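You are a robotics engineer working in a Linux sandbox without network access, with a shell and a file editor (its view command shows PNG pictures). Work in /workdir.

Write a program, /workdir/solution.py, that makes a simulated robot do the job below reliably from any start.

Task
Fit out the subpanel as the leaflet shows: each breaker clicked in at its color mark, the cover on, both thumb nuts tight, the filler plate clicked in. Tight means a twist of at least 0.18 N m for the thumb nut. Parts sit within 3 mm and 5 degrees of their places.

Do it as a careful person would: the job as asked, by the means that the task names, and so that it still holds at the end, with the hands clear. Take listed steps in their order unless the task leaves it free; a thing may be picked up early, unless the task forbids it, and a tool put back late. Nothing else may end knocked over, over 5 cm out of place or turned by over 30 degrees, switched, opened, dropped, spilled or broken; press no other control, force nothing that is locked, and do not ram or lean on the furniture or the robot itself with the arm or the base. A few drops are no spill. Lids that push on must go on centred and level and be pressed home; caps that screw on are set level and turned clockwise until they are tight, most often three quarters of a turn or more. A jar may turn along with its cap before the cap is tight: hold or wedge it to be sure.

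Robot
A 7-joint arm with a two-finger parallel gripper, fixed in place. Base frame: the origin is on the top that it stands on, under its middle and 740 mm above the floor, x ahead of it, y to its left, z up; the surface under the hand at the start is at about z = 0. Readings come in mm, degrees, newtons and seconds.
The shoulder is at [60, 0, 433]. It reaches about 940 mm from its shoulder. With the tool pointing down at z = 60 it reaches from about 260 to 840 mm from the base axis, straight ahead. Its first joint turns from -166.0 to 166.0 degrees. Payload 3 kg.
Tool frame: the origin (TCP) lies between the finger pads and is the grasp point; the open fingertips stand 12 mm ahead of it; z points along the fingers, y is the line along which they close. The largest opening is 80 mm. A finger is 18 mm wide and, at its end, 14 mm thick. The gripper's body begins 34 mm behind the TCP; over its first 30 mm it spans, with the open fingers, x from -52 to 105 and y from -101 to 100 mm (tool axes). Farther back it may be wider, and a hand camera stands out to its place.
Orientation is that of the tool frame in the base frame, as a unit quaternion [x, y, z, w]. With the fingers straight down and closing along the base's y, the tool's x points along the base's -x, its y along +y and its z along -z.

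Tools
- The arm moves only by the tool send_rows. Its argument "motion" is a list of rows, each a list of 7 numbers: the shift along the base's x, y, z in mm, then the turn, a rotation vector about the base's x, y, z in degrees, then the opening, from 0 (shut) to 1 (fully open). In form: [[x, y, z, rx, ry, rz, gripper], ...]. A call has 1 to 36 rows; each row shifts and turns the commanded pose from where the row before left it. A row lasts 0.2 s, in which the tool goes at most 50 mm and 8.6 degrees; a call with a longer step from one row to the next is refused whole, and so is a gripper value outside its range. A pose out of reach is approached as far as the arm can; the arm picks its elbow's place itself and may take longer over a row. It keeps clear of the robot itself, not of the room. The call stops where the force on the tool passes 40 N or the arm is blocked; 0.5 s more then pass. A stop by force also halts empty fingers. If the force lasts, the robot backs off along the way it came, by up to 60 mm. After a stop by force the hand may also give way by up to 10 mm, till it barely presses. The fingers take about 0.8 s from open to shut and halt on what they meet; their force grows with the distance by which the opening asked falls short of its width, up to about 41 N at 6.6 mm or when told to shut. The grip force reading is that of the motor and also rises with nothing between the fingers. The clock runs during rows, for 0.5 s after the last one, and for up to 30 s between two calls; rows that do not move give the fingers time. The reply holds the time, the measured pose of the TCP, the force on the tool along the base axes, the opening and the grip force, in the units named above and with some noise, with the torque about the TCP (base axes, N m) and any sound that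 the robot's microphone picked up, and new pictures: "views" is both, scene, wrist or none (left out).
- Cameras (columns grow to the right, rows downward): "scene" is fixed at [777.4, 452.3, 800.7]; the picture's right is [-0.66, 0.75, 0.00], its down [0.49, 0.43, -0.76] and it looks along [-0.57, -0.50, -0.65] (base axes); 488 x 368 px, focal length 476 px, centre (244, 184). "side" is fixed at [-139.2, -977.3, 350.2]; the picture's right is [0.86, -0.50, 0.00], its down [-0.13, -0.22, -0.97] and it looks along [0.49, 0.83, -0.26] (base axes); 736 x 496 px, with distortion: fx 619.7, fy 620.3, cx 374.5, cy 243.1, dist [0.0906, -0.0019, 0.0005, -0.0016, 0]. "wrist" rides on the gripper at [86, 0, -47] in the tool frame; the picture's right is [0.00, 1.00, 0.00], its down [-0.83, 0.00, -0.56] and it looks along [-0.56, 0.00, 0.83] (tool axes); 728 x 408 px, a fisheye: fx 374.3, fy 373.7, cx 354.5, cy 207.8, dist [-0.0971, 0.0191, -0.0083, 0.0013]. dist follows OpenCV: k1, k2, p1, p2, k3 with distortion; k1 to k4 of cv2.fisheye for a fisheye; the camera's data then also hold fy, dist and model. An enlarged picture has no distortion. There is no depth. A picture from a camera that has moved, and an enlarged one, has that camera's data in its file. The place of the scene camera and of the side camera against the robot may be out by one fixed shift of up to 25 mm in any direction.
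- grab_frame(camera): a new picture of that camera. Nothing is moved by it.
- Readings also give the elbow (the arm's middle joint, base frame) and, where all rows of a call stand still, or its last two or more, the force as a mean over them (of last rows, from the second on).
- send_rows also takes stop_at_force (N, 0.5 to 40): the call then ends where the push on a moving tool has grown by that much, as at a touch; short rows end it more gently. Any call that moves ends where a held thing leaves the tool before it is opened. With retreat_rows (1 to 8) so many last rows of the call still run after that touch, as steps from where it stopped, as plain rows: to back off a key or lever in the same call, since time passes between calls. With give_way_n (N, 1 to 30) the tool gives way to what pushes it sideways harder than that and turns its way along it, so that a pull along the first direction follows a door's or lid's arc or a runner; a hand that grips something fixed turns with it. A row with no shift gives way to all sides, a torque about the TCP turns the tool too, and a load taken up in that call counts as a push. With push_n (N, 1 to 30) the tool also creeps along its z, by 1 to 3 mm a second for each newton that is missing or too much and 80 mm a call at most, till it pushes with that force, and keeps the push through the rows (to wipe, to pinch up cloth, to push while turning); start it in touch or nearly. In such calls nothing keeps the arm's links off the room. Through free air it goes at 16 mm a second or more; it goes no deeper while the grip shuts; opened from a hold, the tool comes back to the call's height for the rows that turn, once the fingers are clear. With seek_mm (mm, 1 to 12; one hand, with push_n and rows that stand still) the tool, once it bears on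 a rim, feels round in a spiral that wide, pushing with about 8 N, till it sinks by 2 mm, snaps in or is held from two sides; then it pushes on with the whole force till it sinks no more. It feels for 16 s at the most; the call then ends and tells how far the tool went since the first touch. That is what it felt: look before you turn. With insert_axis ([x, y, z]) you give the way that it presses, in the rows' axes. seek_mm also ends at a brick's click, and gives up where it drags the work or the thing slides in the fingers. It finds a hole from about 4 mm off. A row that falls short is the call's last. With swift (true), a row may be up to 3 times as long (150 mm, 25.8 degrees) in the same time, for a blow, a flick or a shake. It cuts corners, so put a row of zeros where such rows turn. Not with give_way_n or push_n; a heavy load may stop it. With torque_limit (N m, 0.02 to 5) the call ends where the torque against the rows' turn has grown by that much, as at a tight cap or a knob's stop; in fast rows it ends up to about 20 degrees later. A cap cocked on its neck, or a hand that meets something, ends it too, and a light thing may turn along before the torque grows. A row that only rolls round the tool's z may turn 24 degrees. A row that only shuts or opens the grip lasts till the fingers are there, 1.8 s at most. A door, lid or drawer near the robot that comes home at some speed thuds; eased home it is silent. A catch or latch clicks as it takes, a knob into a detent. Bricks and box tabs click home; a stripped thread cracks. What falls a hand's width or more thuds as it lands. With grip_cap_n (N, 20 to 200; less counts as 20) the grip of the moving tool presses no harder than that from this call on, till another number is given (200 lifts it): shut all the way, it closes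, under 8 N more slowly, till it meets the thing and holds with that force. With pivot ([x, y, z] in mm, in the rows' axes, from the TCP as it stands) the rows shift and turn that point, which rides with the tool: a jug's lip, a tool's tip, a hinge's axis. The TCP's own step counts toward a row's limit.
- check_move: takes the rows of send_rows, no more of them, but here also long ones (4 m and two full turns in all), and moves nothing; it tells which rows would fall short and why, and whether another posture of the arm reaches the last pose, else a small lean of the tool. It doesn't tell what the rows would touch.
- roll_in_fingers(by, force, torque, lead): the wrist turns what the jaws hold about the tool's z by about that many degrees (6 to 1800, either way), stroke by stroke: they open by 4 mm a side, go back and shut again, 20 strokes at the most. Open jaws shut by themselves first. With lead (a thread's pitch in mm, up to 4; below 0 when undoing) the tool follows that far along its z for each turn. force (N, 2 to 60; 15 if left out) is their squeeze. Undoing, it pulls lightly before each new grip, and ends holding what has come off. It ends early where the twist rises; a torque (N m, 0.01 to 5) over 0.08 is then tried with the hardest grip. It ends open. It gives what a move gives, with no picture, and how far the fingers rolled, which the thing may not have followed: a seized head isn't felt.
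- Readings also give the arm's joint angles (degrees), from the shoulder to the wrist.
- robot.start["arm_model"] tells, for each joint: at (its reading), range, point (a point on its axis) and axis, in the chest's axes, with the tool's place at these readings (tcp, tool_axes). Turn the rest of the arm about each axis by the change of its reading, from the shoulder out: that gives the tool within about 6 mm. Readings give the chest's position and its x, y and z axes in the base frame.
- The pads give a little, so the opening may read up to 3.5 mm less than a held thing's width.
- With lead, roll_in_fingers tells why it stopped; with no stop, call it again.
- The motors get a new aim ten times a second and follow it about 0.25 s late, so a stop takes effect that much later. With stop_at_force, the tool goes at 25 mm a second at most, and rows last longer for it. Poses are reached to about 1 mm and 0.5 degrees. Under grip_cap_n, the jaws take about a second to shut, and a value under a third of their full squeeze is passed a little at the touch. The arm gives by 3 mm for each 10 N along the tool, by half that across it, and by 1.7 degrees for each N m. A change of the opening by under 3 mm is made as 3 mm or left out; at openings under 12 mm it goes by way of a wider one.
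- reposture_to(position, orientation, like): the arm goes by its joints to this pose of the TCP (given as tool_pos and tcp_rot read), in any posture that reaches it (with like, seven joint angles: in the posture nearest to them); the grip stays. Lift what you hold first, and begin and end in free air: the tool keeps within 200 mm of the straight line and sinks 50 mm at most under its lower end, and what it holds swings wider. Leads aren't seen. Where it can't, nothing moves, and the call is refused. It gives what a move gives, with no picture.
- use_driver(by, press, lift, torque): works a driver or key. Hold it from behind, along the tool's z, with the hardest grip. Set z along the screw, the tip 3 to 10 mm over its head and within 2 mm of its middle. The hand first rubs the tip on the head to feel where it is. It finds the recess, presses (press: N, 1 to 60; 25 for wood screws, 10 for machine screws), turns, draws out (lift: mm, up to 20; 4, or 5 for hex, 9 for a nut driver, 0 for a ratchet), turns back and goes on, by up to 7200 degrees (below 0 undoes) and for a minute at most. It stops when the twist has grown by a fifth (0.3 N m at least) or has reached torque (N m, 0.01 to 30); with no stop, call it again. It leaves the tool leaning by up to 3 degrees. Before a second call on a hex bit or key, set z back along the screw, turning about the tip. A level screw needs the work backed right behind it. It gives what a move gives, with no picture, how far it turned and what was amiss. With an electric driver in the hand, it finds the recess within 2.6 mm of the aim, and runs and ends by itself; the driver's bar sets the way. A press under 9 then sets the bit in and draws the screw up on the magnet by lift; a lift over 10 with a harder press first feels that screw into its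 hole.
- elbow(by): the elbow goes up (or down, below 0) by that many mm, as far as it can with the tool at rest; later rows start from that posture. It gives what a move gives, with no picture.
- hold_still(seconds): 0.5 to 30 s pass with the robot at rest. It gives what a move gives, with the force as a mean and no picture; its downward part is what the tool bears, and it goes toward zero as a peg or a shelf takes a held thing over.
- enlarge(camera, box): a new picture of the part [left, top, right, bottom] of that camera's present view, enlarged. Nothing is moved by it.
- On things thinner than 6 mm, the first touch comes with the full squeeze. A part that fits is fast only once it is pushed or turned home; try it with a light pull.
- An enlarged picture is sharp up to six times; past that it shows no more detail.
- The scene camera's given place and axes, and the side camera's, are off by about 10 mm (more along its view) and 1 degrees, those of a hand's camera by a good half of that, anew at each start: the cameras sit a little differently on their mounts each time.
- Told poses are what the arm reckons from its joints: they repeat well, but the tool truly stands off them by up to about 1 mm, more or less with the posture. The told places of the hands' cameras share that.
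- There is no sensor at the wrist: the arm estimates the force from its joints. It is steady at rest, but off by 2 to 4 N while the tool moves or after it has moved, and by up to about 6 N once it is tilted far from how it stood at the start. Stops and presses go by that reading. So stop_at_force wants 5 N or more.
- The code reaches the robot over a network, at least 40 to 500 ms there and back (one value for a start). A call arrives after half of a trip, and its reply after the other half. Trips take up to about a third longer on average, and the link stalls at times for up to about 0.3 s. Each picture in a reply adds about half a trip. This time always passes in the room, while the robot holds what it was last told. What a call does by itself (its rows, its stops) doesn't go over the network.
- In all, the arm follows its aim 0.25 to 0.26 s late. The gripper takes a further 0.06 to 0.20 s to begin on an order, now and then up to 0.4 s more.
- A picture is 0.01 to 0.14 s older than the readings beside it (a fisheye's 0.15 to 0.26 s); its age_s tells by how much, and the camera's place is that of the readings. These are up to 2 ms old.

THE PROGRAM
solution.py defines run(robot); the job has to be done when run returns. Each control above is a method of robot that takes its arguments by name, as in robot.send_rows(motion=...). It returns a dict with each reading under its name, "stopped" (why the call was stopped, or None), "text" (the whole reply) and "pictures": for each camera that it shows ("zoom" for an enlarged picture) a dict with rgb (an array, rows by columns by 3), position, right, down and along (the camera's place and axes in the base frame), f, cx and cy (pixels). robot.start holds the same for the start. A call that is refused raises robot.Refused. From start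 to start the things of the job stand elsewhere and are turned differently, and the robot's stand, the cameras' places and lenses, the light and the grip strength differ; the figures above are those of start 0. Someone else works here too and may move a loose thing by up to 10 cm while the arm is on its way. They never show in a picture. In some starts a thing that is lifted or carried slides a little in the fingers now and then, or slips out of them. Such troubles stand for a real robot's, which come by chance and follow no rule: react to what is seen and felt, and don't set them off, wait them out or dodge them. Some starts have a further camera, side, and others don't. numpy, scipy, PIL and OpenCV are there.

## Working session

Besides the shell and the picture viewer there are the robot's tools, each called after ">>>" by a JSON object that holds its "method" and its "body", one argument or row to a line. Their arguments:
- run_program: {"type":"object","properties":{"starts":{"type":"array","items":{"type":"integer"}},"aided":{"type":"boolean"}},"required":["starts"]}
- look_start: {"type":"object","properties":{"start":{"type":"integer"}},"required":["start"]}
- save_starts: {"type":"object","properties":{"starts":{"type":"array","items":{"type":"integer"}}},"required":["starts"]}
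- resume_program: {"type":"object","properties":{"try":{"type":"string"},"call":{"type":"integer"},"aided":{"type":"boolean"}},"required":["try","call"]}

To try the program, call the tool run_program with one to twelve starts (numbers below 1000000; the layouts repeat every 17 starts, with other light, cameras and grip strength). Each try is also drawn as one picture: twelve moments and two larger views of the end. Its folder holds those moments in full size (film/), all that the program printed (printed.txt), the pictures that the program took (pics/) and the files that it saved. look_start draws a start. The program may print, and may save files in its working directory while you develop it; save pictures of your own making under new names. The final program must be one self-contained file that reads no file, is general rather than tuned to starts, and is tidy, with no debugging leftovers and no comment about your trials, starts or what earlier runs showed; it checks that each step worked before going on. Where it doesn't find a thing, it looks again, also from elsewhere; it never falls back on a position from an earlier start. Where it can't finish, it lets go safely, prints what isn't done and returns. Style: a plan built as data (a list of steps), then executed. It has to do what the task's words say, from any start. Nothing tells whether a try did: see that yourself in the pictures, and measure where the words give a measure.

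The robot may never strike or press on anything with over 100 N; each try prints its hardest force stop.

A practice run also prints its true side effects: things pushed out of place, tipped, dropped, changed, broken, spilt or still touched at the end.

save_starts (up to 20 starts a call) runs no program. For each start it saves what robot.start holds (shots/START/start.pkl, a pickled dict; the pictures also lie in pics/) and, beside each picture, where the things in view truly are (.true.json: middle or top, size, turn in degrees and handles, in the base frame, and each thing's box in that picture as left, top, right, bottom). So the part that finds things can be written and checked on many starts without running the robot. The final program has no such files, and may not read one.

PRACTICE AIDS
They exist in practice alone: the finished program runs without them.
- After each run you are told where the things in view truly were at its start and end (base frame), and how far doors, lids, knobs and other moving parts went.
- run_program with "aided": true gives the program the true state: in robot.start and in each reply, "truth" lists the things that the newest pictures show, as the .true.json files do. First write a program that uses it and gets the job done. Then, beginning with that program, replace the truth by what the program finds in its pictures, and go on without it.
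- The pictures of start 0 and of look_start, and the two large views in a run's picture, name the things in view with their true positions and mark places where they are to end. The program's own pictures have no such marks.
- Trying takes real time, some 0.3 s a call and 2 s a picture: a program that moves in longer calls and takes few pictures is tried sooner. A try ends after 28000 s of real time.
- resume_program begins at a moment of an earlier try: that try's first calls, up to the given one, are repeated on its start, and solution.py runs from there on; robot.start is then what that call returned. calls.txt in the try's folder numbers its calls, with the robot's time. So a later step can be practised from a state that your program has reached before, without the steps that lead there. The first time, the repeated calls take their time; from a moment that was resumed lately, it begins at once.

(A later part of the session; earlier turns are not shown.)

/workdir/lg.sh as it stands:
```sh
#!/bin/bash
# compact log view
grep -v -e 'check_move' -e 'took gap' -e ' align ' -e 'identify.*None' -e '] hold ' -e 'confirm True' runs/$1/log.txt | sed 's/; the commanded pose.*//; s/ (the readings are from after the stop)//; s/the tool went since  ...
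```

```bash
cd /workdir; ls runs/032_start5015; cat runs/032_start5015/printed.txt | head -80; cat exp_drop2.py; cat wrap.py
```

```text
calls.txt
drop_1.pkl
drop_10.pkl
drop_11.pkl
drop_12.pkl
drop_13.pkl
drop_14.pkl
drop_15.pkl
drop_16.pkl
drop_17.pkl
drop_18.pkl
drop_19.pkl
drop_2.pkl
drop_20.pkl
drop_21.pkl
drop_22.pkl
drop_23.pkl
drop_24.pkl
drop_3.pkl
drop_4.pkl
drop_5.pkl
drop_6.pkl
drop_7.pkl
drop_8.pkl
drop_9.pkl
film
film.png
log.txt
moves.txt
pics
printed.txt
solution.py
state_102.pkl
state_1031.pkl
state_1093.pkl
state_1157.pkl
state_121.pkl
state_1239.pkl
state_1301.pkl
state_1364.pkl
state_1445.pkl
state_147.pkl
state_1508.pkl
state_1545.pkl
state_1631.pkl
state_166.pkl
state_1717.pkl
state_1805.pkl
state_190.pkl
state_209.pkl
state_39.pkl
state_537.pkl
state_558.pkl
state_64.pkl
state_83.pkl
state_888.pkl
state_927.pkl
state_947.pkl
import re,zlib
m=re.findall(r'start(\d+)',os.getcwd()); seed=int(m[-1]) if m else zlib.crc32(robot.start['pictures']['wrist']['rgb'].tobytes())
print('cwd',os.getcwd(),'seed',seed)
rng=np.random.default_rng(seed)
f.lookout.survey(); _save(f)
panel=f.lookout.panel.pose
MODE=[None]; N=[0]
plain=f.carry
def carry(way):
    thing=f.held
    end=way[-1]@inv(f.hold); e=apply(inv(panel),end[:3,3])
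    if not MODE[0] or max(abs(e[0])-135,abs(e[1])-110)>0: return plain(way)
    hand.go(shift(z=12)@hand.aim,step=20,stop_at_force=16)
    poses=fill_in([hand.aim,*way],30,8)
    loc=np.array([apply(inv(panel)@P@inv(f.hold),thing.shape.middle) for P in poses])
    over=np.flatnonzero((np.abs(loc[:,0])<160)&(np.abs(loc[:,1])<135))
    if MODE[0]=='bench': k=max(3,over[0]-rng.integers(1,6))
    elif MODE[0]=='any': k=rng.integers(len(poses)//3,len(poses))
    else: k=rng.choice(over)
    k=max(1,k-1); MODE[0]=None
    rows=hand.rows(poses[:k+3])+[[0.]*7]*2
    for r in rows[k:]: r[6]=min(1,(hand.gap+9)/80)
    rows=rows if len(rows)<=36 else (hand.call('send_rows',motion=rows[:-30]),rows[-30:])[1]
    hand.call('send_rows',motion=rows); hand.opening=rows[-1][6]; hand.move(rest=3); hand.aim=hand.pose
    hand.go(shift(z=25)@hand.aim); hand.jaws(0)
    print('DROP',thing.kind,'at',loc[k].round(),'of',k,len(poses))
    raise Trouble('dropped on purpose')
f.carry=carry
sv=f.lookout.side_views
def side_views(point,half):
    views=[]; truth={}
    def pic(v): return dict(rgb=v.rgb,position=v.told[:3,3],right=v.told[:3,0],down=v.told[:3,1],along=v.told[:3,2],f=v.focal[0],fy=v.focal[1],cx=v.centre[0],cy=v.centre[1],dist=v.fisheye,model=None,tool=hand.pose)
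    for v in sv(point,half):
        views.append((pic(v),)); yield v
        for t in robot.truth or []: truth[t['name'],tuple(t.get('centre',()))]=t
    N[0]+=1; kind=(f.lookout.missing([*PARTS,'cover']) or ['?'])[0]
    pickle.dump(dict(kind=kind,at=point,point=point,half=half,views=views,truth=list(truth.values()),mount=hand.mount,things=[(t.kind,t.pose,t.fitted) for t in f.bench.things],feet=f.bench.feet,gap=80),open(f'drop_{N[0]}.pkl','wb'))
    known=[t.middle for t in f.bench.things]
    print('TRUTH',N[0],[(t['name'][:8],t['centre'],apply(inv(panel),t['centre']).round().tolist(),t.get('tilt')) for t in truth.values() if 'tilt' in t and min(np.linalg.norm(k-t['centre']) for k in known)>6])
f.lookout.side_views=side_views
def do(step,mode):
    MODE[0]=mode; step.run(f)
steps=[s for s in _PLAN if isinstance(s,Fitting)]
if seed%3:
    k=seed%4
    for s in steps[:k]: do(s,None)
    for s in steps[k:k+3]: do(s,'panel')
    _PLAN[6].catches=sum(t.fitted for t in f.bench.things); _PLAN[6].run(f)
    do(steps[6],'any')
else:
    do(steps[0],'bench'); do(steps[6],'any'); do(steps[7],'panel'); do(steps[8],'bench'); do(steps[9],'panel')
print('END',f.doubts)


# ======== development wrapper ========
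import sys,pickle,os,json,time,traceback
np.set_printoptions(suppress=True,precision=2,linewidth=190)
_BORING=('clock','tool_pos','tcp_rot','force','mean force','moment','finger_gap','grasp_force','joint angles','elbow','chest position','chest axes',"joints allow a turn about the tool's z of",'stops so far')
class _Spy:
    def __init__(s,robot,n=0): s._r=robot; s.start=robot.start; s.Refused=robot.Refused; s.n=n; s.clock=0; s.truth=None; s.pics=0
    def __getattr__(s,name):
        f=getattr(s._r,name)
        def g(**kw):
            s.n+=1
            try: r=f(**kw)
            except s.Refused as e: print(f'   #{s.n} {name} REFUSED {e}'); raise
            s.clock=r.get('clock',s.clock)
            if r.get('truth'): s.truth=r['truth']
            extra=[l[:230] for l in r['text'].split('\n') if l.split(':')[0] not in _BORING and l.strip()]
            if name in('grab_frame','enlarge'): s.pics+=1; print(f'   #{s.n} {name} pic{s.pics}',file=_CALLS)
            else:
                o={k:v for k,v in kw.items() if k not in('motion','position','orientation','like')}
                d=np.sum(kw['motion'],0)[:6].round(1) if 'motion' in kw else ''
                print(f'   #{s.n} {s.clock:.1f} {name} {len(kw.get("motion",""))} {d} {o} -> {r.get("tool_pos")} F{r.get("force")} gap {r.get("finger_gap")} {extra}',file=_CALLS)
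                if any(('stopped' in l and 'as much as was asked' not in l) or 'reach' in l or 'heard' in l or ('short' in l and 'none' not in l) for l in extra) or name=='roll_in_fingers' or 'seek_mm' in kw: print(f'      #{s.n} {name}',extra)
            return r
        return g
def _wrap(cls,name,after=None,before=None):
    f=getattr(cls,name) if isinstance(cls,type) else cls[name]
    def g(*a,**k):
        c=before(*a,**k) if before else None
        r=f(*a,**k)
        if after: after(r,c,*a,**k)
        return r
    if isinstance(cls,type): setattr(cls,name,g)
    else: cls[name]=g
def _six(T): return np.r_[T[:3,3],rotvec(T[:3,:3])]
def _say(*a): print(f'[{_SPY.n} t{_SPY.clock:.0f} p{_SPY.pics}]',*a)
def _truth(th):
    c=[np.array(t['centre']) for t in (_SPY.truth or []) if 'yaw' in t]
    if not c: return ''
    d=min((th.middle-x for x in c),key=np.linalg.norm); return f'err {d.round(1)}'
_wrap(globals(),'align',lambda r,c,m,p,s:_say('align',len(s),_six(r[0]),'panel',r[1][:3,3],round(yaw_of(r[1]),2),'res',[round(float(np.sqrt(((v.pixels(apply(inv(v.told@r[0])@r[1],P))-u)**2).mean())),2) for v,P,u in s]))
_wrap(globals(),'identify',lambda r,c,v,p:_say('identify',p[:2].round(),(r.kind,r.middle.round(),r.pose[2,:3].round(),_truth(r)) if r else None))
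_LAST=[None]
_wrap(globals(),'locate',lambda r,c,*a,**k:_LAST.__setitem__(0,r))
_wrap(Lookout,'find_large',lambda r,c,*a:_say('found',r[0].kind,r[0].middle,round(yaw_of(r[0].pose),1),np.round(_LAST[0][1:3],2),_truth(r[0])))
_wrap(Lookout,'confirm',lambda r,c,l,t:_say('confirm',r,t.kind,np.round(_LAST[0][1:3],2),'moved',np.round(apart(c,t.pose),1),t.middle,_truth(t)),lambda l,t:t.pose)
_wrap(Lookout,'hold_of',lambda r,c,l,t,h:_say('hold',round(r[1],2),'tool-frame shift',(apply(inv(r[0]),t.middle*0+h[:3,3])).round(2),'turn',rotvec((inv(r[0])@h)[:3,:3]).round(1)))
_wrap(Rummage,'locate',lambda r,c,s,reg:_say('rummage',reg.mean(0)[:2].round(),round(np.ptp(reg[:,0])/2),len(s.charts),np.round(r[:3],2),apply(r[3],s.shape.middle).round(1),r[3][2,:3].round(2),_truth(type('t',(),dict(middle=apply(r[3],s.shape.middle))))))
_wrap(Lookout,'seek',lambda r,c,l,k,*a:_say('seek',k,c,'->',l.missing([k]),[(t.middle.round(),t.astray) for t in l.bench.all(k) if not t.fitted]) if c else None,lambda l,k,*a:l.missing([k]))
_wrap(Lookout,'glance',before=lambda l,p:_say('glance',p.round()))
_wrap(Fitter,'lower',lambda r,c,f,T,**k:_say('lower',round(r,2),'off',(f.hand.pose[:2,3]-T[:2,3]).round(2),f.hand.force))
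_wrap(Fitter,'take',lambda r,c,f,t,l:_say('took gap',f.hand.gap,'off',_six(inv(t.pose@l.grip.hold)@f.hand.pose)))
_wrap(Fitter,'feel_in',lambda r,c,f,T,*a:_say('feel',r,'off',apply(inv(f.lookout.panel.pose),[f.hand.pose[:3,3]])[0]-apply(inv(f.lookout.panel.pose),[T[:3,3]])[0]))
_REC=[0]
def _rec(f):
    _say('RECOVER'); _REC[0]+=1
    if _REC[0]>_OPT.get('recovers',9): raise RuntimeError('too many recoveries')
_wrap(Fitter,'recover',before=_rec)
_wrap(Hand,'roll',lambda r,c,h,d,s,**k:_say('roll',round(d),s,r,round(h.joints[6]-c),round(h.pose[2,3],1)) if k and not r else None,lambda h,*a,**k:h.joints[6])
def _save(f):
    pickle.dump(dict(things=[(t.kind,t.pose,t.fitted,t.astray) for t in f.bench.things],firm=f.bench.feet,ground=f.bench.ground,catches=f.hand.catches,mount=f.hand.mount,plan=[s.words for s in _PLAN],n=_SPY.n,opening=f.hand.opening),open(f'state_{_SPY.n}.pkl','wb'))
def _chosen(r,t0,f,step,b):
    if r: th,leg,_=r; _say('LEG',step.words,'final' if leg.final else 'slide' if not leg.grip.width else 'stage',f'cost {leg.cost:.0f} tilt {tilt_of(th.pose@leg.grip.hold):.0f} w {leg.grip.width:.0f}',th.middle.round(),'->',leg.goal[:3,3].round(),leg.posture.round(),f'{time.process_time()-t0:.1f}s')
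    else: _say('NO LEG',step.words)
_wrap(Fitter,'choose',_chosen,lambda f,*a:(_save(f),time.process_time())[1])
_wrap(Fitter,'press_breakers',lambda r,c,f,s:_say('STEP',s.words,'catches',c,'->',f.hand.catches),lambda f,s:f.hand.catches)
_wrap(Fitter,'fit',lambda r,c,f,s:_say('STEP',s.words,r,f'real {time.time()-_T0:.0f}'))
_plain_run=run
def run(robot):
    global _SPY,_CALLS,_PLAN,_T0,_OPT
    sys.stdout=open('log.txt','w',buffering=1); _CALLS=open('moves.txt','w',buffering=1); _T0=time.time()
    _OPT=opt=json.load(open('/workdir/opt.json')); st=pickle.load(open(opt['state'],'rb')) if opt.get('state') else None
    _SPY=_Spy(robot,st['n'] if st else 0)
    f=Fitter(_SPY); _PLAN=build_plan()
    try:
        if opt.get('exp'):
            exec(open(opt['exp']).read(),dict(globals(),f=f,hand=f.hand,st=st,robot=_SPY)); return
        if st:
            f.bench.things=[Thing(*t) for t in st['things']]; f.bench.feet=st['firm']; f.bench.ground=st.get('ground',cv2.convexHull(st['firm'])); f.hand.catches=st.get('catches',opt.get('catches',0)); f.hand.mount=st['mount']; f.hand.opening=st['opening']; f.lookout.look()
            _PLAN[:]=[s for s in _PLAN if s.words in st['plan']]
        else: f.lookout.survey(); _save(f)
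        if 'only' in opt: _PLAN[:]=[s for k,s in enumerate(_PLAN) if k in opt['only']]
        execute(f,_PLAN)
    except Trouble as t: print('Giving up',t)
    except Exception: print(traceback.format_exc())
    print('LEFT',[s.words for s in _PLAN],f.doubts)
```

```bash
cd /workdir; ./lg.sh 032_start5015 170 | wc -l; ./lg.sh 032_start5015 170 | grep -v -e 'rummage' | awk 'NR<=170'
```

```text
443
cwd /workdir/runs/032_start5015 seed 5015
[5 t6 p1] found panel [297.12 -58.87  49.15] -89.5 [0.67 0.38] err [-113.9  206.1   12.1]
[8 t10 p2] found leaflet [ 550.28 -122.35  144.31] -88.1 [0.87 0.65] err [-21.7 -11.3  11.3]
[27 t44 p9] found cover [281.09 274.61  13.  ] -91.2 [0.84 0.74] err [ 2.1 -0.4  0. ]
[31 t51 p11] identify [ 128. -512.] ('thumb nut', ([ 127., -515.,    8.]), ([0., 0., 1.]), 'err [ 0.5 -0.6 -0. ]')
[32 t51 p12] identify [ 376. -586.] ('thumb nut', ([ 378., -588.,    8.]), ([-0.,  0.,  1.]), 'err [ 0.5 -1.3 -0. ]')
[33 t51 p13] identify [ 418. -250.] ('green breaker', ([ 413., -266.,   37.]), ([-0., -0.,  1.]), 'err [ 1.9 -1.3 -0. ]')
[34 t51 p14] identify [ 180. -425.] ('yellow breaker', ([ 184., -429.,   37.]), ([ 0., -0.,  1.]), 'err [ 1.4 -0.7 -0. ]')
[35 t51 p15] identify [ 254. -330.] ('red breaker', ([ 249., -337.,   12.]), ([1., 0., 0.]), 'err [ 1.7 -0.4  0.3]')
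[36 t51 p16] identify [ 380. -383.] ('red breaker', ([ 376., -376.,   12.]), ([1., 0., 0.]), 'err [ 1.4 -1.2  0.3]')
[37 t51 p17] identify [ 492. -393.] ('blue breaker', ([ 495., -398.,   12.]), ([ 1.,  0., -0.]), 'err [ 1.9 -1.6  0.3]')
[38 t51 p18] identify [ 121. -257.] ('blue breaker', ([ 138., -272.,   37.]), ([-0., -0.,  1.]), 'err [ 1.4  0.5 -0. ]')
[39 t51 p19] identify [ 233. -579.] ('filler plate', ([ 234., -580.,   12.]), ([ 0., -0.,  1.]), 'err [ 0.7 -1.4 -0.8]')
[39 t51 p19] LEG the blue breaker at slot 1 final cost 36 tilt 0 w 42 [ 138. -272.   37.] -> [281.  40.  40.] [ -92.   23.   28.  148.  137.  -16. -128.] 0.6s
      #58 ['went: [-0.7, -0.7, -8.2]', 'heard: snap', 'sank
[58 t106 p21] feel True off [ 1.31 -0.91 -0.4 ]
[64 t113 p21] STEP the blue breaker at slot 1 True real 378
[64 t113 p21] LEG the red breaker at slot 2 stage cost 28 tilt 13 w 42 [ 249. -337.   12.] -> [ 213. -300.   12.] [-19.  22. -35. 158.   3.  -0.  72.] 4.1s
[80 t145 p23] lower -0.82 off [ 0.02 -0.2 ] [-3.8  0.5  4.7]
[83 t149 p23] LEG the red breaker at slot 2 stage cost 57 tilt 27 w 42 [ 175. -300.   12.] -> [ 175. -300.    0.] [ -11.  -65. -120.  161.  -87.   36.  -48.] 2.1s
[99 t180 p25] lower -0.67 off [-0.58 -0.5 ] [-0.3 -0.4 -1.5]
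[102 t183 p25] LEG the red breaker at slot 2 final cost 52 tilt 0 w 42 [ 175. -300.   38.] -> [281.  14.  40.] [-110.   35.   53.  146.  110.  -29. -176.] 0.6s
      #114 ['out of reach, approached as far as the arm can: row 17 (row 17: joint 4 at its end (1 is at the shoulder); short by 14.0 mm and 4.0 degrees)']
the red breaker at slot 2: out of reach
[114 t206 p26] RECOVER
[118 t216 p26] lower -1.08 off [-0.19  0.08] [-1.9 -0.1 -0.8]
[121 t220 p26] LEG the red breaker at slot 2 final cost 52 tilt 0 w 42 [ 175. -300.   38.] -> [281.  14.  40.] [ -97.   29.   39.  142.  128.  -22. -192.] 0.5s
      #140 ['went: [-0.6, -3.9, 0.2]', 'sank
[140 t254 p28] feel True off [ 4.12 -1.12  1.8 ]
      #143 ['heard: snap', "changed by as much as was asked
[147 t263 p28] STEP the red breaker at slot 2 True real 809
[147 t263 p28] LEG the green breaker at slot 3 stage cost 17 tilt 0 w 42 [ 413. -266.   37.] -> [ 175. -300.    0.] [-44.  21.   5. 146.  -8.  13.  56.] 1.8s
[163 t291 p30] lower 0.81 off [ 0.67 -0.12] [-1.7  0.7 -2.4]
[166 t295 p30] LEG the green breaker at slot 3 final cost 37 tilt 0 w 42 [ 175. -300.   37.] -> [281. -24.  40.] [ -47.   28.  -31.  140. -137.  -21. -176.] 0.3s
      #184 ['went: [-0.4, 0.5, -7.8]', 'heard: snap', 'sank
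[184 t326 p32] feel True off [-0.29 -0.6  -0.3 ]
[190 t333 p32] STEP the green breaker at slot 3 True real 1014
[190 t333 p32] LEG the red breaker at slot 5 stage cost 34 tilt 13 w 42 [ 376. -376.   12.] -> [ 175. -300.    0.] [-52.  23.  -1. 151. -13.  -8.   8.] 1.4s
[206 t365 p34] lower -0.87 off [0.02 0.1 ] [-3.3 -2.4  0.4]
[209 t369 p34] LEG the red breaker at slot 5 final cost 40 tilt 0 w 42 [ 175. -300.   38.] -> [280. -62.  40.] [ -40.   29.  -40.  143. -126.  -23. -128.] 0.3s
DROP red breaker at [ 45. -22. 143.] of 18 20
the red breaker at slot 5: dropped on purpose
[225 t395 p35] RECOVER
TRUTH 1 [('twenty-a', [253.0, -67.0, 88.0], [18.0, -57.0, 88.0], 74), ('subpanel', [572.0, -111.0, 133.0], [60.0, 262.0, 133.0], 0)]
TRUTH 2 [('twenty-a', [253.0, -67.0, 88.0], [18.0, -57.0, 88.0], 74), ('subpanel', [572.0, -111.0, 133.0], [60.0, 262.0, 133.0], 0)]
TRUTH 3 [('twenty-a', [253.0, -67.0, 88.0], [18.0, -57.0, 88.0], 74), ('subpanel', [572.0, -111.0, 133.0], [60.0, 262.0, 133.0], 0)]
TRUTH 4 [('twenty-a', [253.0, -67.0, 88.0], [18.0, -57.0, 88.0], 74), ('subpanel', [572.0, -111.0, 133.0], [60.0, 262.0, 133.0], 0)]
   #521 reposture_to REFUSED it found no way there; nothing moved
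[537 t1071 p245] seek red breaker ['red breaker'] -> ['red breaker'] []
[537 t1071 p245] NO LEG the red breaker at slot 5
[537 t1071 p245] STEP the red breaker at slot 5 False real 3249
[537 t1071 p245] LEG the blue breaker at slot 6 stage cost 38 tilt 22 w 42 [ 495. -398.   12.] -> [ 175. -300.    0.] [ -61.   56.   25.   79.  -21.   72. -168.] 1.4s
[555 t1119 p247] lower 0.46 off [0.8 0.3] [ 3.1  1.2 -0.8]
[558 t1123 p247] LEG the blue breaker at slot 6 final cost 51 tilt 0 w 42 [ 175. -300.   37.] -> [280. -87.  40.] [-100.   30.   42.  143.  124.  -23.   -8.] 0.5s
DROP blue breaker at [141. -17. 142.] of 13 20
the blue breaker at slot 6: dropped on purpose
[574 t1147 p248] RECOVER
      #576 ['out of reach, approached as far as the arm can: row 4 (row 4: joint 5, 6 at its end (1 is at the shoulder); short by 9.0 mm and 0.0 degrees)']
TRUTH 5 [('twenty-a', [259.0, -62.0, 86.0], [13.0, -51.0, 86.0], 75), ('fifteen-', [250.0, -113.0, 62.0], [64.0, -60.0, 62.0], 74), ('subpanel', [572.0, -111.0, 133.0], [
TRUTH 6 [('twenty-a', [259.0, -62.0, 86.0], [13.0, -51.0, 86.0], 75), ('fifteen-', [250.0, -113.0, 62.0], [64.0, -60.0, 62.0], 74), ('subpanel', [572.0, -111.0, 133.0], [
TRUTH 7 [('twenty-a', [259.0, -62.0, 86.0], [13.0, -51.0, 86.0], 75), ('fifteen-', [250.0, -113.0, 62.0], [64.0, -60.0, 62.0], 74), ('subpanel', [572.0, -111.0, 133.0], [
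TRUTH 8 [('twenty-a', [259.0, -62.0, 86.0], [13.0, -51.0, 86.0], 75), ('fifteen-', [250.0, -113.0, 62.0], [64.0, -60.0, 62.0], 74), ('subpanel', [572.0, -111.0, 133.0], [
[888 t1842 p466] seek blue breaker ['blue breaker'] -> ['blue breaker'] []
[888 t1842 p466] NO LEG the blue breaker at slot 6
[888 t1842 p466] STEP the blue breaker at slot 6 False real 5276
[888 t1842 p466] LEG the yellow breaker at slot 7 final cost 76 tilt 0 w 42 [ 184. -429.   37.] -> [ 280. -113.   40.] [-10.  40. -54. 140.  68.  34. -40.] 0.4s
      #902 ['heard: thud']
DROP yellow breaker at [161. -76. 142.] of 13 19
the yellow breaker at slot 7: dropped on purpose
[905 t1873 p467] RECOVER
TRUTH 9 [('twenty-a', [259.0, -62.0, 86.0], [13.0, -51.0, 86.0], 75), ('fifteen-', [250.0, -113.0, 62.0], [64.0, -60.0, 62.0], 74), ('ground f', [213.0, -253.0, 12.0], [2
TRUTH 10 [('twenty-a', [259.0, -62.0, 86.0], [13.0, -51.0, 86.0], 75), ('fifteen-', [250.0, -113.0, 62.0], [64.0, -60.0, 62.0], 74), ('ground f', [213.0, -253.0, 12.0], [
[927 t1912 p473] seek yellow breaker ['yellow breaker'] -> [] [(([ 214., -254.,   12.]), False)]
[927 t1912 p473] LEG the yellow breaker at slot 7 stage cost 40 tilt 22 w 42 [ 214. -254.   12.] -> [ 175. -325.    0.] [-119.   23.   45.  152.  -15.   33. -144.] 1.7s
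[944 t1959 p475] lower 3.85 off [-0.34 -0.1 ] [-3.1 -1.4  0.5]
[947 t1962 p475] LEG the yellow breaker at slot 7 final cost 40 tilt 0 w 42 [ 175. -325.   37.] -> [ 280. -113.   40.] [ -98.   32.   38.  137.  130.  -25. -168.] 0.4s
      #967 ['went: [3.5, 0.2, -0.8]']
[967 t2009 p477] feel False off [-0.22  4.38 34.7 ]
      #974 ['went: [1.0, 2.8, -0.3]']
[974 t2034 p478] feel False off [-3.09  0.96 35.4 ]
      #981 ['went: [-4.0, 1.5, 0.2]']
[981 t2058 p479] feel False off [-0.86 -4.02 35.9 ]
      #988 ['went: [0.8, 3.8, -0.2]']
[988 t2083 p480] feel False off [-3.7   1.95 35.4 ]
      #995 ['went: [-0.2, 4.1, 0.0]']
[995 t2108 p481] feel False off [-3.8   0.06 35.3 ]
      #1002 ['went: [-5.0, 0.6, -1.9]']
      #1003 ['went: [-1.0, 4.4, 0.0]']
[1003 t2149 p482] feel False off [-4.34 -6.05 33.7 ]
the yellow breaker at slot 7: it does not click in
[1005 t2151 p483] RECOVER
[1009 t2162 p483] lower -0.68 off [1.75 0.  ] [-1.9  1.3  2.2]
TRUTH 11 [('twenty-a', [259.0, -62.0, 86.0], [13.0, -51.0, 86.0], 75), ('fifteen-', [251.0, -113.0, 62.0], [64.0, -59.0, 62.0], 74), ('ground f', [177.0, -324.0, 37.0], [
TRUTH 12 [('twenty-a', [259.0, -62.0, 86.0], [13.0, -51.0, 86.0], 75), ('fifteen-', [251.0, -113.0, 62.0], [64.0, -59.0, 62.0], 74), ('ground f', [177.0, -324.0, 37.0], [
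[1031 t2196 p489] seek yellow breaker ['yellow breaker'] -> [] [(([ 177., -324.,   37.]), False)]
[1031 t2196 p489] LEG the yellow breaker at slot 7 final cost 39 tilt 0 w 42 [ 177. -324.   37.] -> [ 280. -113.   40.] [ -97.   32.   37.  137.  131.  -25. -168.] 0.2s
      #1049 ['went: [1.4, 2.1, -0.1]']
[1049 t2246 p491] feel False off [-2.3   1.57 35.5 ]
      #1056 ['went: [-3.2, 2.5, 0.3]']
[1056 t2271 p492] feel False off [-2.07 -2.63 36.2 ]
      #1063 ['went: [-3.0, -3.3, -0.1]']
[1063 t2295 p493] feel False off [ 3.43 -2.69 35.5 ]
      #1070 ['went: [2.1, 3.4, -0.5]']
[1070 t2320 p494] feel False off [-3.61  2.75 34.3 ]
      #1077 ['went: [3.3, 0.3, -0.7]']
[1077 t2345 p495] feel False off [-0.83  4.58 33.1 ]
      #1084 ['went: [-4.1, 2.1, 0.0]']
[1084 t2370 p496] feel False off [-2.15 -4.83 34.4 ]
the yellow breaker at slot 7: it does not click in
[1086 t2372 p497] RECOVER
[1090 t2382 p497] lower -0.51 off [2.36 1.55] [-0.1  0.5  2.5]
[1093 t2386 p497] LEG the yellow breaker at slot 7 final cost 38 tilt 0 w 42 [ 178. -323.   37.] -> [ 280. -113.   40.] [ -58.   29.  -17.  133. -157.  -21.  -64.] 0.3s
      #1112 ['went: [-3.9, -0.3, -0.6]', 'passed its limit at 40 N
      #1113 ['went: [-5.5, 1.5, -0.8]', 'passed its limit at 40 N
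[1113 t2431 p499] feel False off [-1.63 -8.23 33.5 ]
      #1119 ['passed its limit at 112 N
      #1120 ['passed its limit at 50 N
[1120 t2440 p500] feel False off [ 0.04 -5.23 35.43]
      #1126 ['passed its limit at 72 N
      #1127 ['passed its limit at 51 N
[1127 t2450 p501] feel False off [-0.67 -4.63 35.83]
      #1133 ['passed its limit at 57 N
      #1134 ['passed its limit at 59 N
[1134 t2460 p502] feel False off [  0.17 -10.14  35.23]
      #1140 ['passed its limit at 132 N
      #1141 ['passed its limit at 42 N
[1141 t2470 p503] feel False off [-0.   -0.13 35.83]
      #1148 ['went: [3.5, -0.7, 0.7]']
[1148 t2494 p504] feel False off [ 0.64 -1.28 37.03]
the yellow breaker at slot 7: it does not click in
[1150 t2496 p505] RECOVER
[1154 t2507 p505] lower -1.55 off [ 1.19 -0.45] [-0.4  0.   0.8]
[1157 t2510 p505] LEG the yellow breaker at slot 7 final cost 38 tilt 0 w 42 [ 180. -322.   37.] -> [ 280. -113.   40.] [ -57.   29.  -18.  133. -156.  -21.  -64.] 0.3s
      #1175 ['went: [-2.1, -0.6, -0.8]', 'passed its limit at 45 N
      #1176 ['went: [-3.5, -0.3, -0.2]']
[1176 t2553 p507] feel False off [ 0.35 -5.51 33.8 ]
      #1182 ['passed its limit at 55 N
      #1183 ['went: [-0.7, 0.4, -0.6]', 'passed its limit at 40 N
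[1183 t2562 p508] feel False off [  0.17 -10.36  35.54]
      #1189 ['passed its limit at 108 N
      #1190 ['passed its limit at 49 N
[1190 t2572 p509] feel False off [-1.06 -6.06 36.44]
      #1196 ['passed its limit at 77 N
      #1197 ['went: [1.0, -0.2, 0.1]', 'passed its limit at 40 N
[1197 t2589 p510] feel False off [ 0.25 -7.97 35.64]
      #1203 ['passed its limit at 70 N
      #1204 ['passed its limit at 40 N
[1204 t2598 p511] feel False off [  0.37 -11.26  35.84]
      #1210 ['passed its limit at 246 N
      #1211 ['went: [-1.3, -1.5, -0.3]', 'passed its limit at 40 N
[1211 t2619 p512] feel False off [ 1.37 -9.75 35.74]
the yellow breaker at slot 7: it does not click in
[1213 t2621 p513] RECOVER
[1217 t2632 p513] lower -1.8 off [ 0.55 -0.33] [-3.4 -1.3  1.5]
TRUTH 13 [('twenty-a', [259.0, -62.0, 86.0], [13.0, -51.0, 86.0], 75), ('fifteen-', [251.0, -113.0, 62.0], [64.0, -59.0, 62.0], 74), ('ground f', [180.0, -325.0, 37.0], [
TRUTH 14 [('twenty-a', [259.0, -62.0, 86.0], [13.0, -51.0, 86.0], 75), ('fifteen-', [251.0, -113.0, 62.0], [64.0, -59.0, 62.0], 74), ('ground f', [180.0, -325.0, 37.0], [
[1239 t2671 p519] seek yellow breaker ['yellow breaker'] -> [] [(([ 181., -325.,   37.]), False)]
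[1239 t2671 p519] LEG the yellow breaker at slot 7 final cost 38 tilt 0 w 42 [ 181. -325.   37.] -> [ 280. -113.   40.] [ -57.   29.  -19.  133. -155.  -22.  -64.] 0.3s
      #1257 ['went: [-4.1, -1.4, -0.3]', 'passed its limit at 46 N
[1257 t2709 p521] feel False off [ 1.44 -4.21 34.7 ]
      #1263 ['passed its limit at 106 N
      #1264 ['passed its limit at 55 N
[1264 t2718 p522] feel False off [ 0.49 -2.96 36.91]
      #1270 ['passed its limit at 85 N
      #1271 ['passed its limit at 76 N
[1271 t2728 p523] feel False off [ 0.81 -5.25 36.81]
      #1277 ['passed its limit at 117 N
      #1278 ['passed its limit at 40 N
[1278 t2736 p524] feel False off [ 0.94 -9.47 35.81]
      #1284 ['passed its limit at 173 N
```

```bash
cd /workdir; awk '{n=substr($1,2)+0} n>=1105 && n<=1150' runs/032_start5015/moves.txt | cut -c1-420
```

```text
   #1105 2405.6 send_rows 1 [ 0.  0. 12.  0.  0.  0.] {'stop_at_force': 16} -> [179.3, -322.6, 76.8] F[-1.1, 1.1, -1.4] gap 41.4 []
   #1106 2409.7 send_rows 17 [100.4 209.6  92.8  -0.    0.  -58.7] {} -> [280.1, -113.6, 169.3] F[-1.9, -0.1, -0.5] gap 41.4 []
   #1107 enlarge pic499
   #1108 2411.1 send_rows 1 [ 0.  0. 15.  0.  0.  0.] {'stop_at_force': 8} -> [279.3, -113.0, 184.0] F[-0.1, -0.2, 0.8] gap 41.4 []
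   #1109 2412.1 send_rows 2 [0. 0. 0. 0. 0. 0.] {} -> [279.2, -113.2, 183.9] F[-0.2, -0.3, 0.8] gap 41.4 []
   #1110 2412.9 send_rows 1 [ 0.9  0.3  0.2  0.2 -0.1  0.3] {'stop_at_force': 8} -> [280.7, -113.2, 184.7] F[0.0, -0.6, -0.1] gap 41.4 []
   #1111 2415.6 send_rows 4 [  0.   0. -65.   0.   0.   0.] {'stop_at_force': 8} -> [280.7, -113.5, 141.0] F[-0.3, -0.5, 0.9] gap 41.4 ["stopped in row 4: the force on the tool changed by as much as was asked; the commanded pose now lies on the row's line, as far along as the tool got"]
   #1112 2416.9 send_rows 3 [0. 0. 0. 0. 0. 0.] {'push_n': 14, 'seek_mm': 4} -> [277.4, -112.9, 138.3] F[-1.3, -1.9, 6.3] gap 41.4 ['the tool went since the first touch: [-3.9, -0.3, -0.6]', 'stopped in row 3: the force on the tool passed its limit at 40 N (the readings are from after the stop); the commanded pose is now the measured one']
   #1113 2430.7 send_rows 3 [0. 0. 0. 0. 0. 0.] {'push_n': 14, 'seek_mm': 4} -> [271.9, -111.2, 137.6] F[-2.4, -0.6, 3.6] gap 41.4 ['the tool went since the first touch: [-5.5, 1.5, -0.8]', 'stopped in row 3: the force on the tool passed its limit at 40 N (the readings are from after the stop); the commanded pose is now the measured one']
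   #1114 2432.7 send_rows 7 [ 8.2 -1.7 46.5  0.1 -3.2  4.1] {} -> [280.1, -113.1, 183.9] F[-4.0, -0.3, -1.5] gap 41.4 []
   #1115 enlarge pic500
   #1116 2433.6 send_rows 1 [ 0.2 -0.7 -1.1  0.5 -1.8  0.3] {'stop_at_force': 8} -> [280.2, -113.3, 183.1] F[-3.7, -1.1, -0.9] gap 41.4 []
   #1117 2434.6 send_rows 2 [0. 0. 0. 0. 0. 0.] {} -> [280.2, -113.5, 183.2] F[-3.7, -1.2, -1.0] gap 41.4 []
   #1118 2435.4 send_rows 1 [ 0.1 -0.1 -0.2 -0.1  0.1  0.3] {'stop_at_force': 8} -> [280.2, -113.5, 183.0] F[-3.2, -0.7, -1.1] gap 41.4 []
   #1119 2438.5 send_rows 4 [  0.   0. -65.   0.   0.   0.] {'stop_at_force': 8} -> [275.6, -113.9, 138.7] F[1.8, 4.5, -2.6] gap 41.6 ['stopped in row 4: the force on the tool passed its limit at 112 N (the readings are from after the stop); the commanded pose is now the measured one']
   #1120 2440.2 send_rows 3 [0. 0. 0. 0. 0. 0.] {'push_n': 14, 'seek_mm': 4} -> [275.1, -113.6, 138.4] F[-0.9, 0.2, 2.4] gap 41.6 ['stopped in row 3: the force on the tool passed its limit at 50 N (the readings are from after the stop); the commanded pose is now the measured one']
   #1121 2442.2 send_rows 7 [ 5.2  0.  44.6 -0.  -2.9 -0. ] {} -> [284.2, -114.3, 187.3] F[-1.6, 0.9, -1.9] gap 41.4 []
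   #1122 enlarge pic501
   #1123 2443.2 send_rows 1 [-0.  -1.1  0.   0.   0.   0. ] {'stop_at_force': 8} -> [285.1, -114.9, 187.9] F[-1.3, 0.8, -1.7] gap 41.4 []
   #1124 2444.2 send_rows 2 [0. 0. 0. 0. 0. 0.] {} -> [285.1, -114.9, 187.9] F[-1.3, 0.8, -1.6] gap 41.4 []
   #1125 2445.0 send_rows 1 [-4.8  0.2 -4.9  0.   1.7  0.4] {'stop_at_force': 8} -> [279.8, -114.9, 183.2] F[-1.4, 0.9, -1.9] gap 41.4 []
   #1126 2448.2 send_rows 4 [  0.   0. -65.   0.   0.   0.] {'stop_at_force': 8} -> [274.9, -113.7, 139.6] F[-0.6, 3.6, -1.6] gap 41.6 ['stopped in row 3: the force on the tool passed its limit at 72 N (the readings are from after the stop); the commanded pose is now the measured one']
   #1127 2450.1 send_rows 3 [0. 0. 0. 0. 0. 0.] {'push_n': 14, 'seek_mm': 4} -> [275.7, -114.0, 138.8] F[0.8, 3.1, -2.5] gap 41.6 ['stopped in row 3: the force on the tool passed its limit at 51 N (the readings are from after the stop); the commanded pose is now the measured one']
   #1128 2452.1 send_rows 7 [ 4.6 -0.7 44.2  0.1 -2.6  0.1] {} -> [283.8, -114.8, 188.3] F[-1.6, 0.2, -0.1] gap 41.4 []
   #1129 enlarge pic502
   #1130 2453.1 send_rows 1 [0.  2.2 0.  0.  0.  0. ] {'stop_at_force': 8} -> [285.0, -113.2, 188.0] F[-1.0, 0.1, 0.1] gap 41.4 []
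   #1131 2454.1 send_rows 2 [0. 0. 0. 0. 0. 0.] {} -> [284.1, -112.6, 189.0] F[-0.8, -0.3, -0.6] gap 41.4 []
   #1132 2455.1 send_rows 1 [-3.8  0.1 -6.   0.   2.2  0.5] {'stop_at_force': 8} -> [280.6, -112.4, 182.2] F[-0.9, -0.6, 0.0] gap 41.4 []
   #1133 2458.3 send_rows 4 [  0.   0. -65.   0.   0.   0.] {'stop_at_force': 8} -> [275.7, -111.7, 139.9] F[-1.1, 0.3, -2.5] gap 41.6 ['stopped in row 3: the force on the tool passed its limit at 57 N (the readings are from after the stop); the commanded pose is now the measured one']
   #1134 2460.0 send_rows 3 [0. 0. 0. 0. 0. 0.] {'push_n': 14, 'seek_mm': 4} -> [270.2, -112.6, 138.2] F[-2.8, 0.0, 6.3] gap 41.4 ['stopped in row 3: the force on the tool passed its limit at 59 N (the readings are from after the stop); the commanded pose is now the measured one']
   #1135 2462.0 send_rows 7 [10.1  0.1 44.8 -0.  -4.   0.3] {} -> [280.8, -112.1, 182.9] F[0.0, -1.4, 0.4] gap 41.4 []
   #1136 enlarge pic503
   #1137 2463.0 send_rows 1 [ 1.1 -1.1  0.   0.   0.   0. ] {'stop_at_force': 8} -> [282.4, -113.4, 183.3] F[-0.1, -0.8, -0.8] gap 41.4 []
   #1138 2464.0 send_rows 2 [0. 0. 0. 0. 0. 0.] {} -> [282.5, -113.4, 183.3] F[-0.2, -0.9, -0.7] gap 41.4 []
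   #1139 2464.9 send_rows 1 [-1.1 -0.2 -0.3 -0.1  0.3 -0. ] {'stop_at_force': 8} -> [281.2, -113.1, 182.9] F[-1.1, 0.0, -1.2] gap 41.4 []
   #1140 2468.1 send_rows 4 [  0.   0. -65.   0.   0.   0.] {'stop_at_force': 8} -> [276.6, -113.3, 138.9] F[3.3, 3.0, -2.1] gap 41.8 ['stopped in row 4: the force on the tool passed its limit at 132 N (the readings are from after the stop); the commanded pose is now the measured one']
   #1141 2469.6 send_rows 3 [0. 0. 0. 0. 0. 0.] {'push_n': 14, 'seek_mm': 4} -> [281.3, -113.6, 138.8] F[-1.2, 0.0, 4.8] gap 41.6 ['stopped in row 3: the force on the tool passed its limit at 42 N (the readings are from after the stop); the commanded pose is now the measured one']
   #1142 2471.6 send_rows 7 [ 0.1 -0.  44.2  0.  -0.7  0.4] {} -> [281.6, -113.5, 182.4] F[-1.0, 0.4, -1.9] gap 41.6 []
   #1143 enlarge pic504
   #1144 2472.6 send_rows 1 [-2.  -0.3 -1.6  0.7  1.6 -0. ] {'stop_at_force': 8} -> [280.5, -113.9, 181.4] F[-1.5, 0.5, -0.9] gap 41.6 []
   #1145 2473.6 send_rows 2 [0. 0. 0. 0. 0. 0.] {} -> [280.4, -113.7, 181.4] F[-1.5, 0.4, -0.9] gap 41.6 []
   #1146 2474.4 send_rows 1 [-1.  -0.2 -0.   0.3  0.   0.1] {'stop_at_force': 8} -> [279.2, -114.1, 180.9] F[-2.0, 1.2, -0.3] gap 41.6 []
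   #1147 2477.1 send_rows 4 [  0.   0. -65.   0.   0.   0.] {'stop_at_force': 8} -> [275.0, -114.0, 137.8] F[-1.9, -1.4, 4.3] gap 41.6 ["stopped in row 3: the force on the tool changed by as much as was asked; the commanded pose now lies on the row's line, as far along as the tool got"]
   #1148 2493.8 send_rows 3 [0. 0. 0. 0. 0. 0.] {'push_n': 14, 'seek_mm': 4} -> [278.1, -114.5, 138.4] F[-0.2, -0.7, 9.2] gap 41.6 ['the tool went since the first touch: [3.5, -0.7, 0.7]']
   #1149 2495.8 send_rows 7 [ 1.3  0.6 43.   0.4 -2.5  4.3] {} -> [280.2, -114.0, 179.8] F[-0.9, 0.7, 0.1] gap 41.6 []
   #1150 enlarge pic505
```

```bash
cd /workdir; ./lg.sh 032_start5015 150 | awk 'NR>170' | grep -v -e TRUTH -e 'feel False' -e 'passed its' -e "went:"| head -70; for r in runs/03[012]_*; do echo $r $(grep -c 'passed its limit' $r/log.txt 2>/dev/null) $(grep -o 'passed its limit at [0-9]* N' $r/log.txt 2>/dev/null| awk '{print $5}' | sort -n | tail -3 | tr '\n' ' '); done
```

```text
[1239 t2671 p519] seek yellow breaker ['yellow breaker'] -> [] [(([ 181., -325.,   37.]), False)]
[1239 t2671 p519] LEG the yellow breaker at slot 7 final cost 38 tilt 0 w 42 [ 181. -325.   37.] -> [ 280. -113.   40.] [ -57.   29.  -19.  133. -155.
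the yellow breaker at slot 7: it does not click in
[1294 t2760 p527] RECOVER
[1298 t2771 p527] lower -1.37 off [ 1.23 -0.25] [-2.6  0.1  1.4]
[1301 t2774 p527] LEG the yellow breaker at slot 7 final cost 38 tilt 0 w 42 [ 180. -325.   37.] -> [ 280. -113.   40.] [ -57.   29.  -18.  133. -155.
the yellow breaker at slot 7: it does not click in
[1357 t2879 p535] RECOVER
[1361 t2890 p535] lower -1.71 off [ 0.33 -0.26] [-2.3 -0.6  2.8]
[1364 t2893 p535] LEG the yellow breaker at slot 7 final cost 38 tilt 0 w 42 [ 181. -326.   37.] -> [ 280. -113.   40.] [ -57.   29.  -19.  133. -155.
the yellow breaker at slot 7: it does not click in
[1419 t2968 p543] RECOVER
[1423 t2979 p543] lower -1.47 off [-0.03 -0.21] [-1.7  0.2  1.9]
[1436 t2996 p546] rummage [ 181. -327.] 180 3 [8966.78    0.63    0.5 ] [ 182.2 -327.    36.7] [0. 0. 1.] err [ 1.2 -0.  -0.3]
[1445 t3019 p549] rummage [ 182. -327.] 88 3 [9694.85    0.65    0.45] [ 182.1 -327.3   37.4] [-0. -0.  1.] err [ 1.1 -0.3  0.4]
[1445 t3019 p549] seek yellow breaker ['yellow breaker'] -> [] [(([ 182., -327.,   37.]), False)]
[1445 t3019 p549] LEG the yellow breaker at slot 7 final cost 39 tilt 0 w 42 [ 182. -327.   37.] -> [ 280. -113.   40.] [ -55.   29.  -20.  132. -153.
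the yellow breaker at slot 7: it does not click in
[1501 t3136 p557] RECOVER
[1505 t3147 p557] lower -0.88 off [2.75 0.1 ] [-2.1  0.9  2.3]
[1508 t3151 p557] STEP the yellow breaker at slot 7 False real 9597
[1508 t3151 p557] STEP pressing the breakers home catches 3 -> 3
[1508 t3151 p557] LEG the cover final cost 33 tilt 0 w 10 [281. 275.  13.] -> [311. -50.  92.] [ 30.  32.  25. 129. 148. -25.  -8.] 0.8s
DROP cover at [-283.   -7.  142.] of 6 21
the cover: dropped on purpose
[1524 t3190 p558] RECOVER
      #1526 ['out of reach, approached as far as the arm can: row 4 (row 4: joint 5, 6 at its end (1 is at the shoulder); short by 11.0 mm and 0.0 deg
[1536 t3208 p561] rummage [350. 191.] 258 3 [127208.98      0.92      0.43] [317.5 228.7  20.1] [ 0.05 -0.    1.  ] err [ 1.5 -0.3  1.1]
[1545 t3226 p564] rummage [318. 229.] 185 3 [116063.23      0.86      0.45] [316.8 228.9  19.4] [0.04 0.01 1.  ] err [ 0.8 -0.1  0.4]
[1545 t3226 p564] seek cover ['cover'] -> [] [(([317., 229.,  19.]), True)]
[1545 t3226 p564] LEG the cover final cost 36 tilt 3 w 10 [317. 229.  19.] -> [311. -50.  92.] [ 26.  32.  21. 128. 150. -26. -16.] 0.5s
[1561 t3261 p565] lower 34.0 off [0.17 0.06] [-1.5  0.3 -2. ]
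[1569 t3293 p566] lower 23.2 off [-1.73  0.26] [-1.6  0.2 -3.5]
[1576 t3316 p567] lower 25.0 off [-1.13  1.06] [-1.9  0.9 -3. ]
[1585 t3370 p568] lower 20.1 off [-0.24 -0.34] [-1.7  1.  -1.4]
[1592 t3394 p569] lower 22.1 off [-0.33 -2.93] [-2.7  3.   3.2]
[1601 t3422 p570] lower 19.4 off [ 0.07 -0.54] [ 0.3 -0.3 -4.3]
the cover: it does not go over the stud
[1605 t3447 p571] RECOVER
[1609 t3460 p571] lower -2.6 off [0.63 0.89] [-3.8 -0.3 -0.5]
[1622 t3478 p574] rummage [317. 229.] 258 3 [128455.66      0.92      0.45] [318.3 230.6  20.2] [0.05 0.   1.  ] err [ 1.3 -0.4  1.2]
[1631 t3497 p577] rummage [318. 231.] 185 3 [117190.3       0.87      0.47] [318.  231.2  19.2] [0.05 0.01 1.  ] err [1.  0.2 0.2]
[1631 t3497 p577] seek cover ['cover'] -> [] [(([318., 231.,  19.]), True)]
[1631 t3497 p577] LEG the cover final cost 37 tilt 3 w 10 [318. 231.  19.] -> [311. -50.  92.] [ 27.  32.  21. 128. 150. -26. -16.] 0.9s
[1647 t3535 p578] lower 23.7 off [-0.23  0.16] [-3.3 -0.8 -4. ]
[1656 t3561 p579] lower 19.8 off [ 0.47 -0.34] [-2.9  1.  -3.5]
[1664 t3598 p580] lower 18.6 off [ 0.17 -2.64] [-0.7  0.5 -4.5]
[1672 t3614 p581] lower 22.04 off [ 0.3  -0.55] [-0.5  1.4  2.5]
[1679 t3638 p582] lower 24.24 off [-2.5   0.56] [-1.7  1.7 -4.5]
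[1687 t3667 p583] lower 21.74 off [-2.8  -0.36] [-1.6  0.7 -4.5]
the cover: it does not go over the stud
[1691 t3690 p584] RECOVER
[1695 t3702 p584] lower -2.42 off [-0.13  0.89] [-3.  -0.1 -3.3]
[1708 t3720 p587] rummage [318. 231.] 258 3 [128469.16      0.92      0.46] [318.4 232.3  20.1] [ 0.05 -0.    1.  ] err [1.4 0.3 1.1]
[1717 t3738 p590] rummage [318. 232.] 185 3 [114393.25      0.84      0.46] [317.7 233.1  19.1] [0.05 0.01 1.  ] err [0.7 1.1 0.1]
[1717 t3738 p590] seek cover ['cover'] -> [] [(([318., 233.,  19.]), True)]
[1717 t3738 p590] LEG the cover final cost 38 tilt 3 w 10 [318. 233.  19.] -> [311. -50.  92.] [ 27.  32.  20. 127. 150. -27. -16.] 0.8s
[1733 t3777 p591] lower 24.2 off [ 0.17 -0.44] [-1.9  0.9 -4.2]
[1742 t3814 p592] lower 20.1 off [ 0.17 -1.14] [-1.9  3.7  5.1]
[1751 t3851 p593] lower 19.5 off [0.67 0.26] [-2.   0.9 -4.3]
[1759 t3867 p594] lower 21.21 off [ 0.24 -0.73] [-1.1  1.3 -4.1]
[1767 t3897 p595] lower 22.01 off [-2.66  0.38] [-3.2  0.8 -1.4]
[1775 t3928 p596] lower 21.91 off [2.24 1.67] [-1.9  0.8 -3.2]
the cover: it does not go over the stud
[1779 t3948 p597] RECOVER
[1783 t3961 p597] lower -2.48 off [ 0.07 -0.86] [-3.6 -0.9 -0.5]
[1796 t3980 p600] rummage [318. 233.] 258 3 [129237.42      0.93      0.44] [318.9 232.9  20.1] [ 0.05 -0.    1.  ] err [ 0.9 -0.1  1.1]
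[1805 t3996 p603] rummage [319. 233.] 185 3 [115592.98      0.85      0.43] [318.6 233.3  19.1] [0.04 0.01 1.  ] err [0.6 0.3 0.1]
[1805 t3996 p603] seek cover ['cover'] -> [] [(([319., 233.,  19.]), True)]
[1805 t3996 p603] LEG the cover final cost 38 tilt 3 w 10 [319. 233.  19.] -> [311. -50.  92.] [ 27.  33.  20. 127. 150. -27. -16.] 0.6s
runs/030_start4012
runs/030_start4013
runs/030_start4014
runs/030_start4015
runs/030_start4016
runs/030_start4017
runs/030_start4018
runs/030_start4019
runs/030_start4020
runs/030_start4021
runs/030_start4022
runs/030_start4023
runs/031_start5000 0
runs/031_start5001 0
runs/031_start5002 0
runs/031_start5003 1 40
runs/031_start5004 0
runs/031_start5005 0
runs/031_start5006 0
runs/031_start5007 0
runs/031_start5008 0
runs/031_start5009 1 40
runs/031_start5010 0
runs/031_start5011 1 40
runs/032_start5012 1 40
runs/032_start5013 0
runs/032_start5014 0
runs/032_start5015 76 173 178 246
runs/032_start5016 0
runs/032_start5017 0
runs/032_start5018 1 40
runs/032_start5019 0
runs/032_start5020 0
runs/032_start5021 12 40 40 40
runs/032_start5022 0
runs/032_start5023 1 40
```

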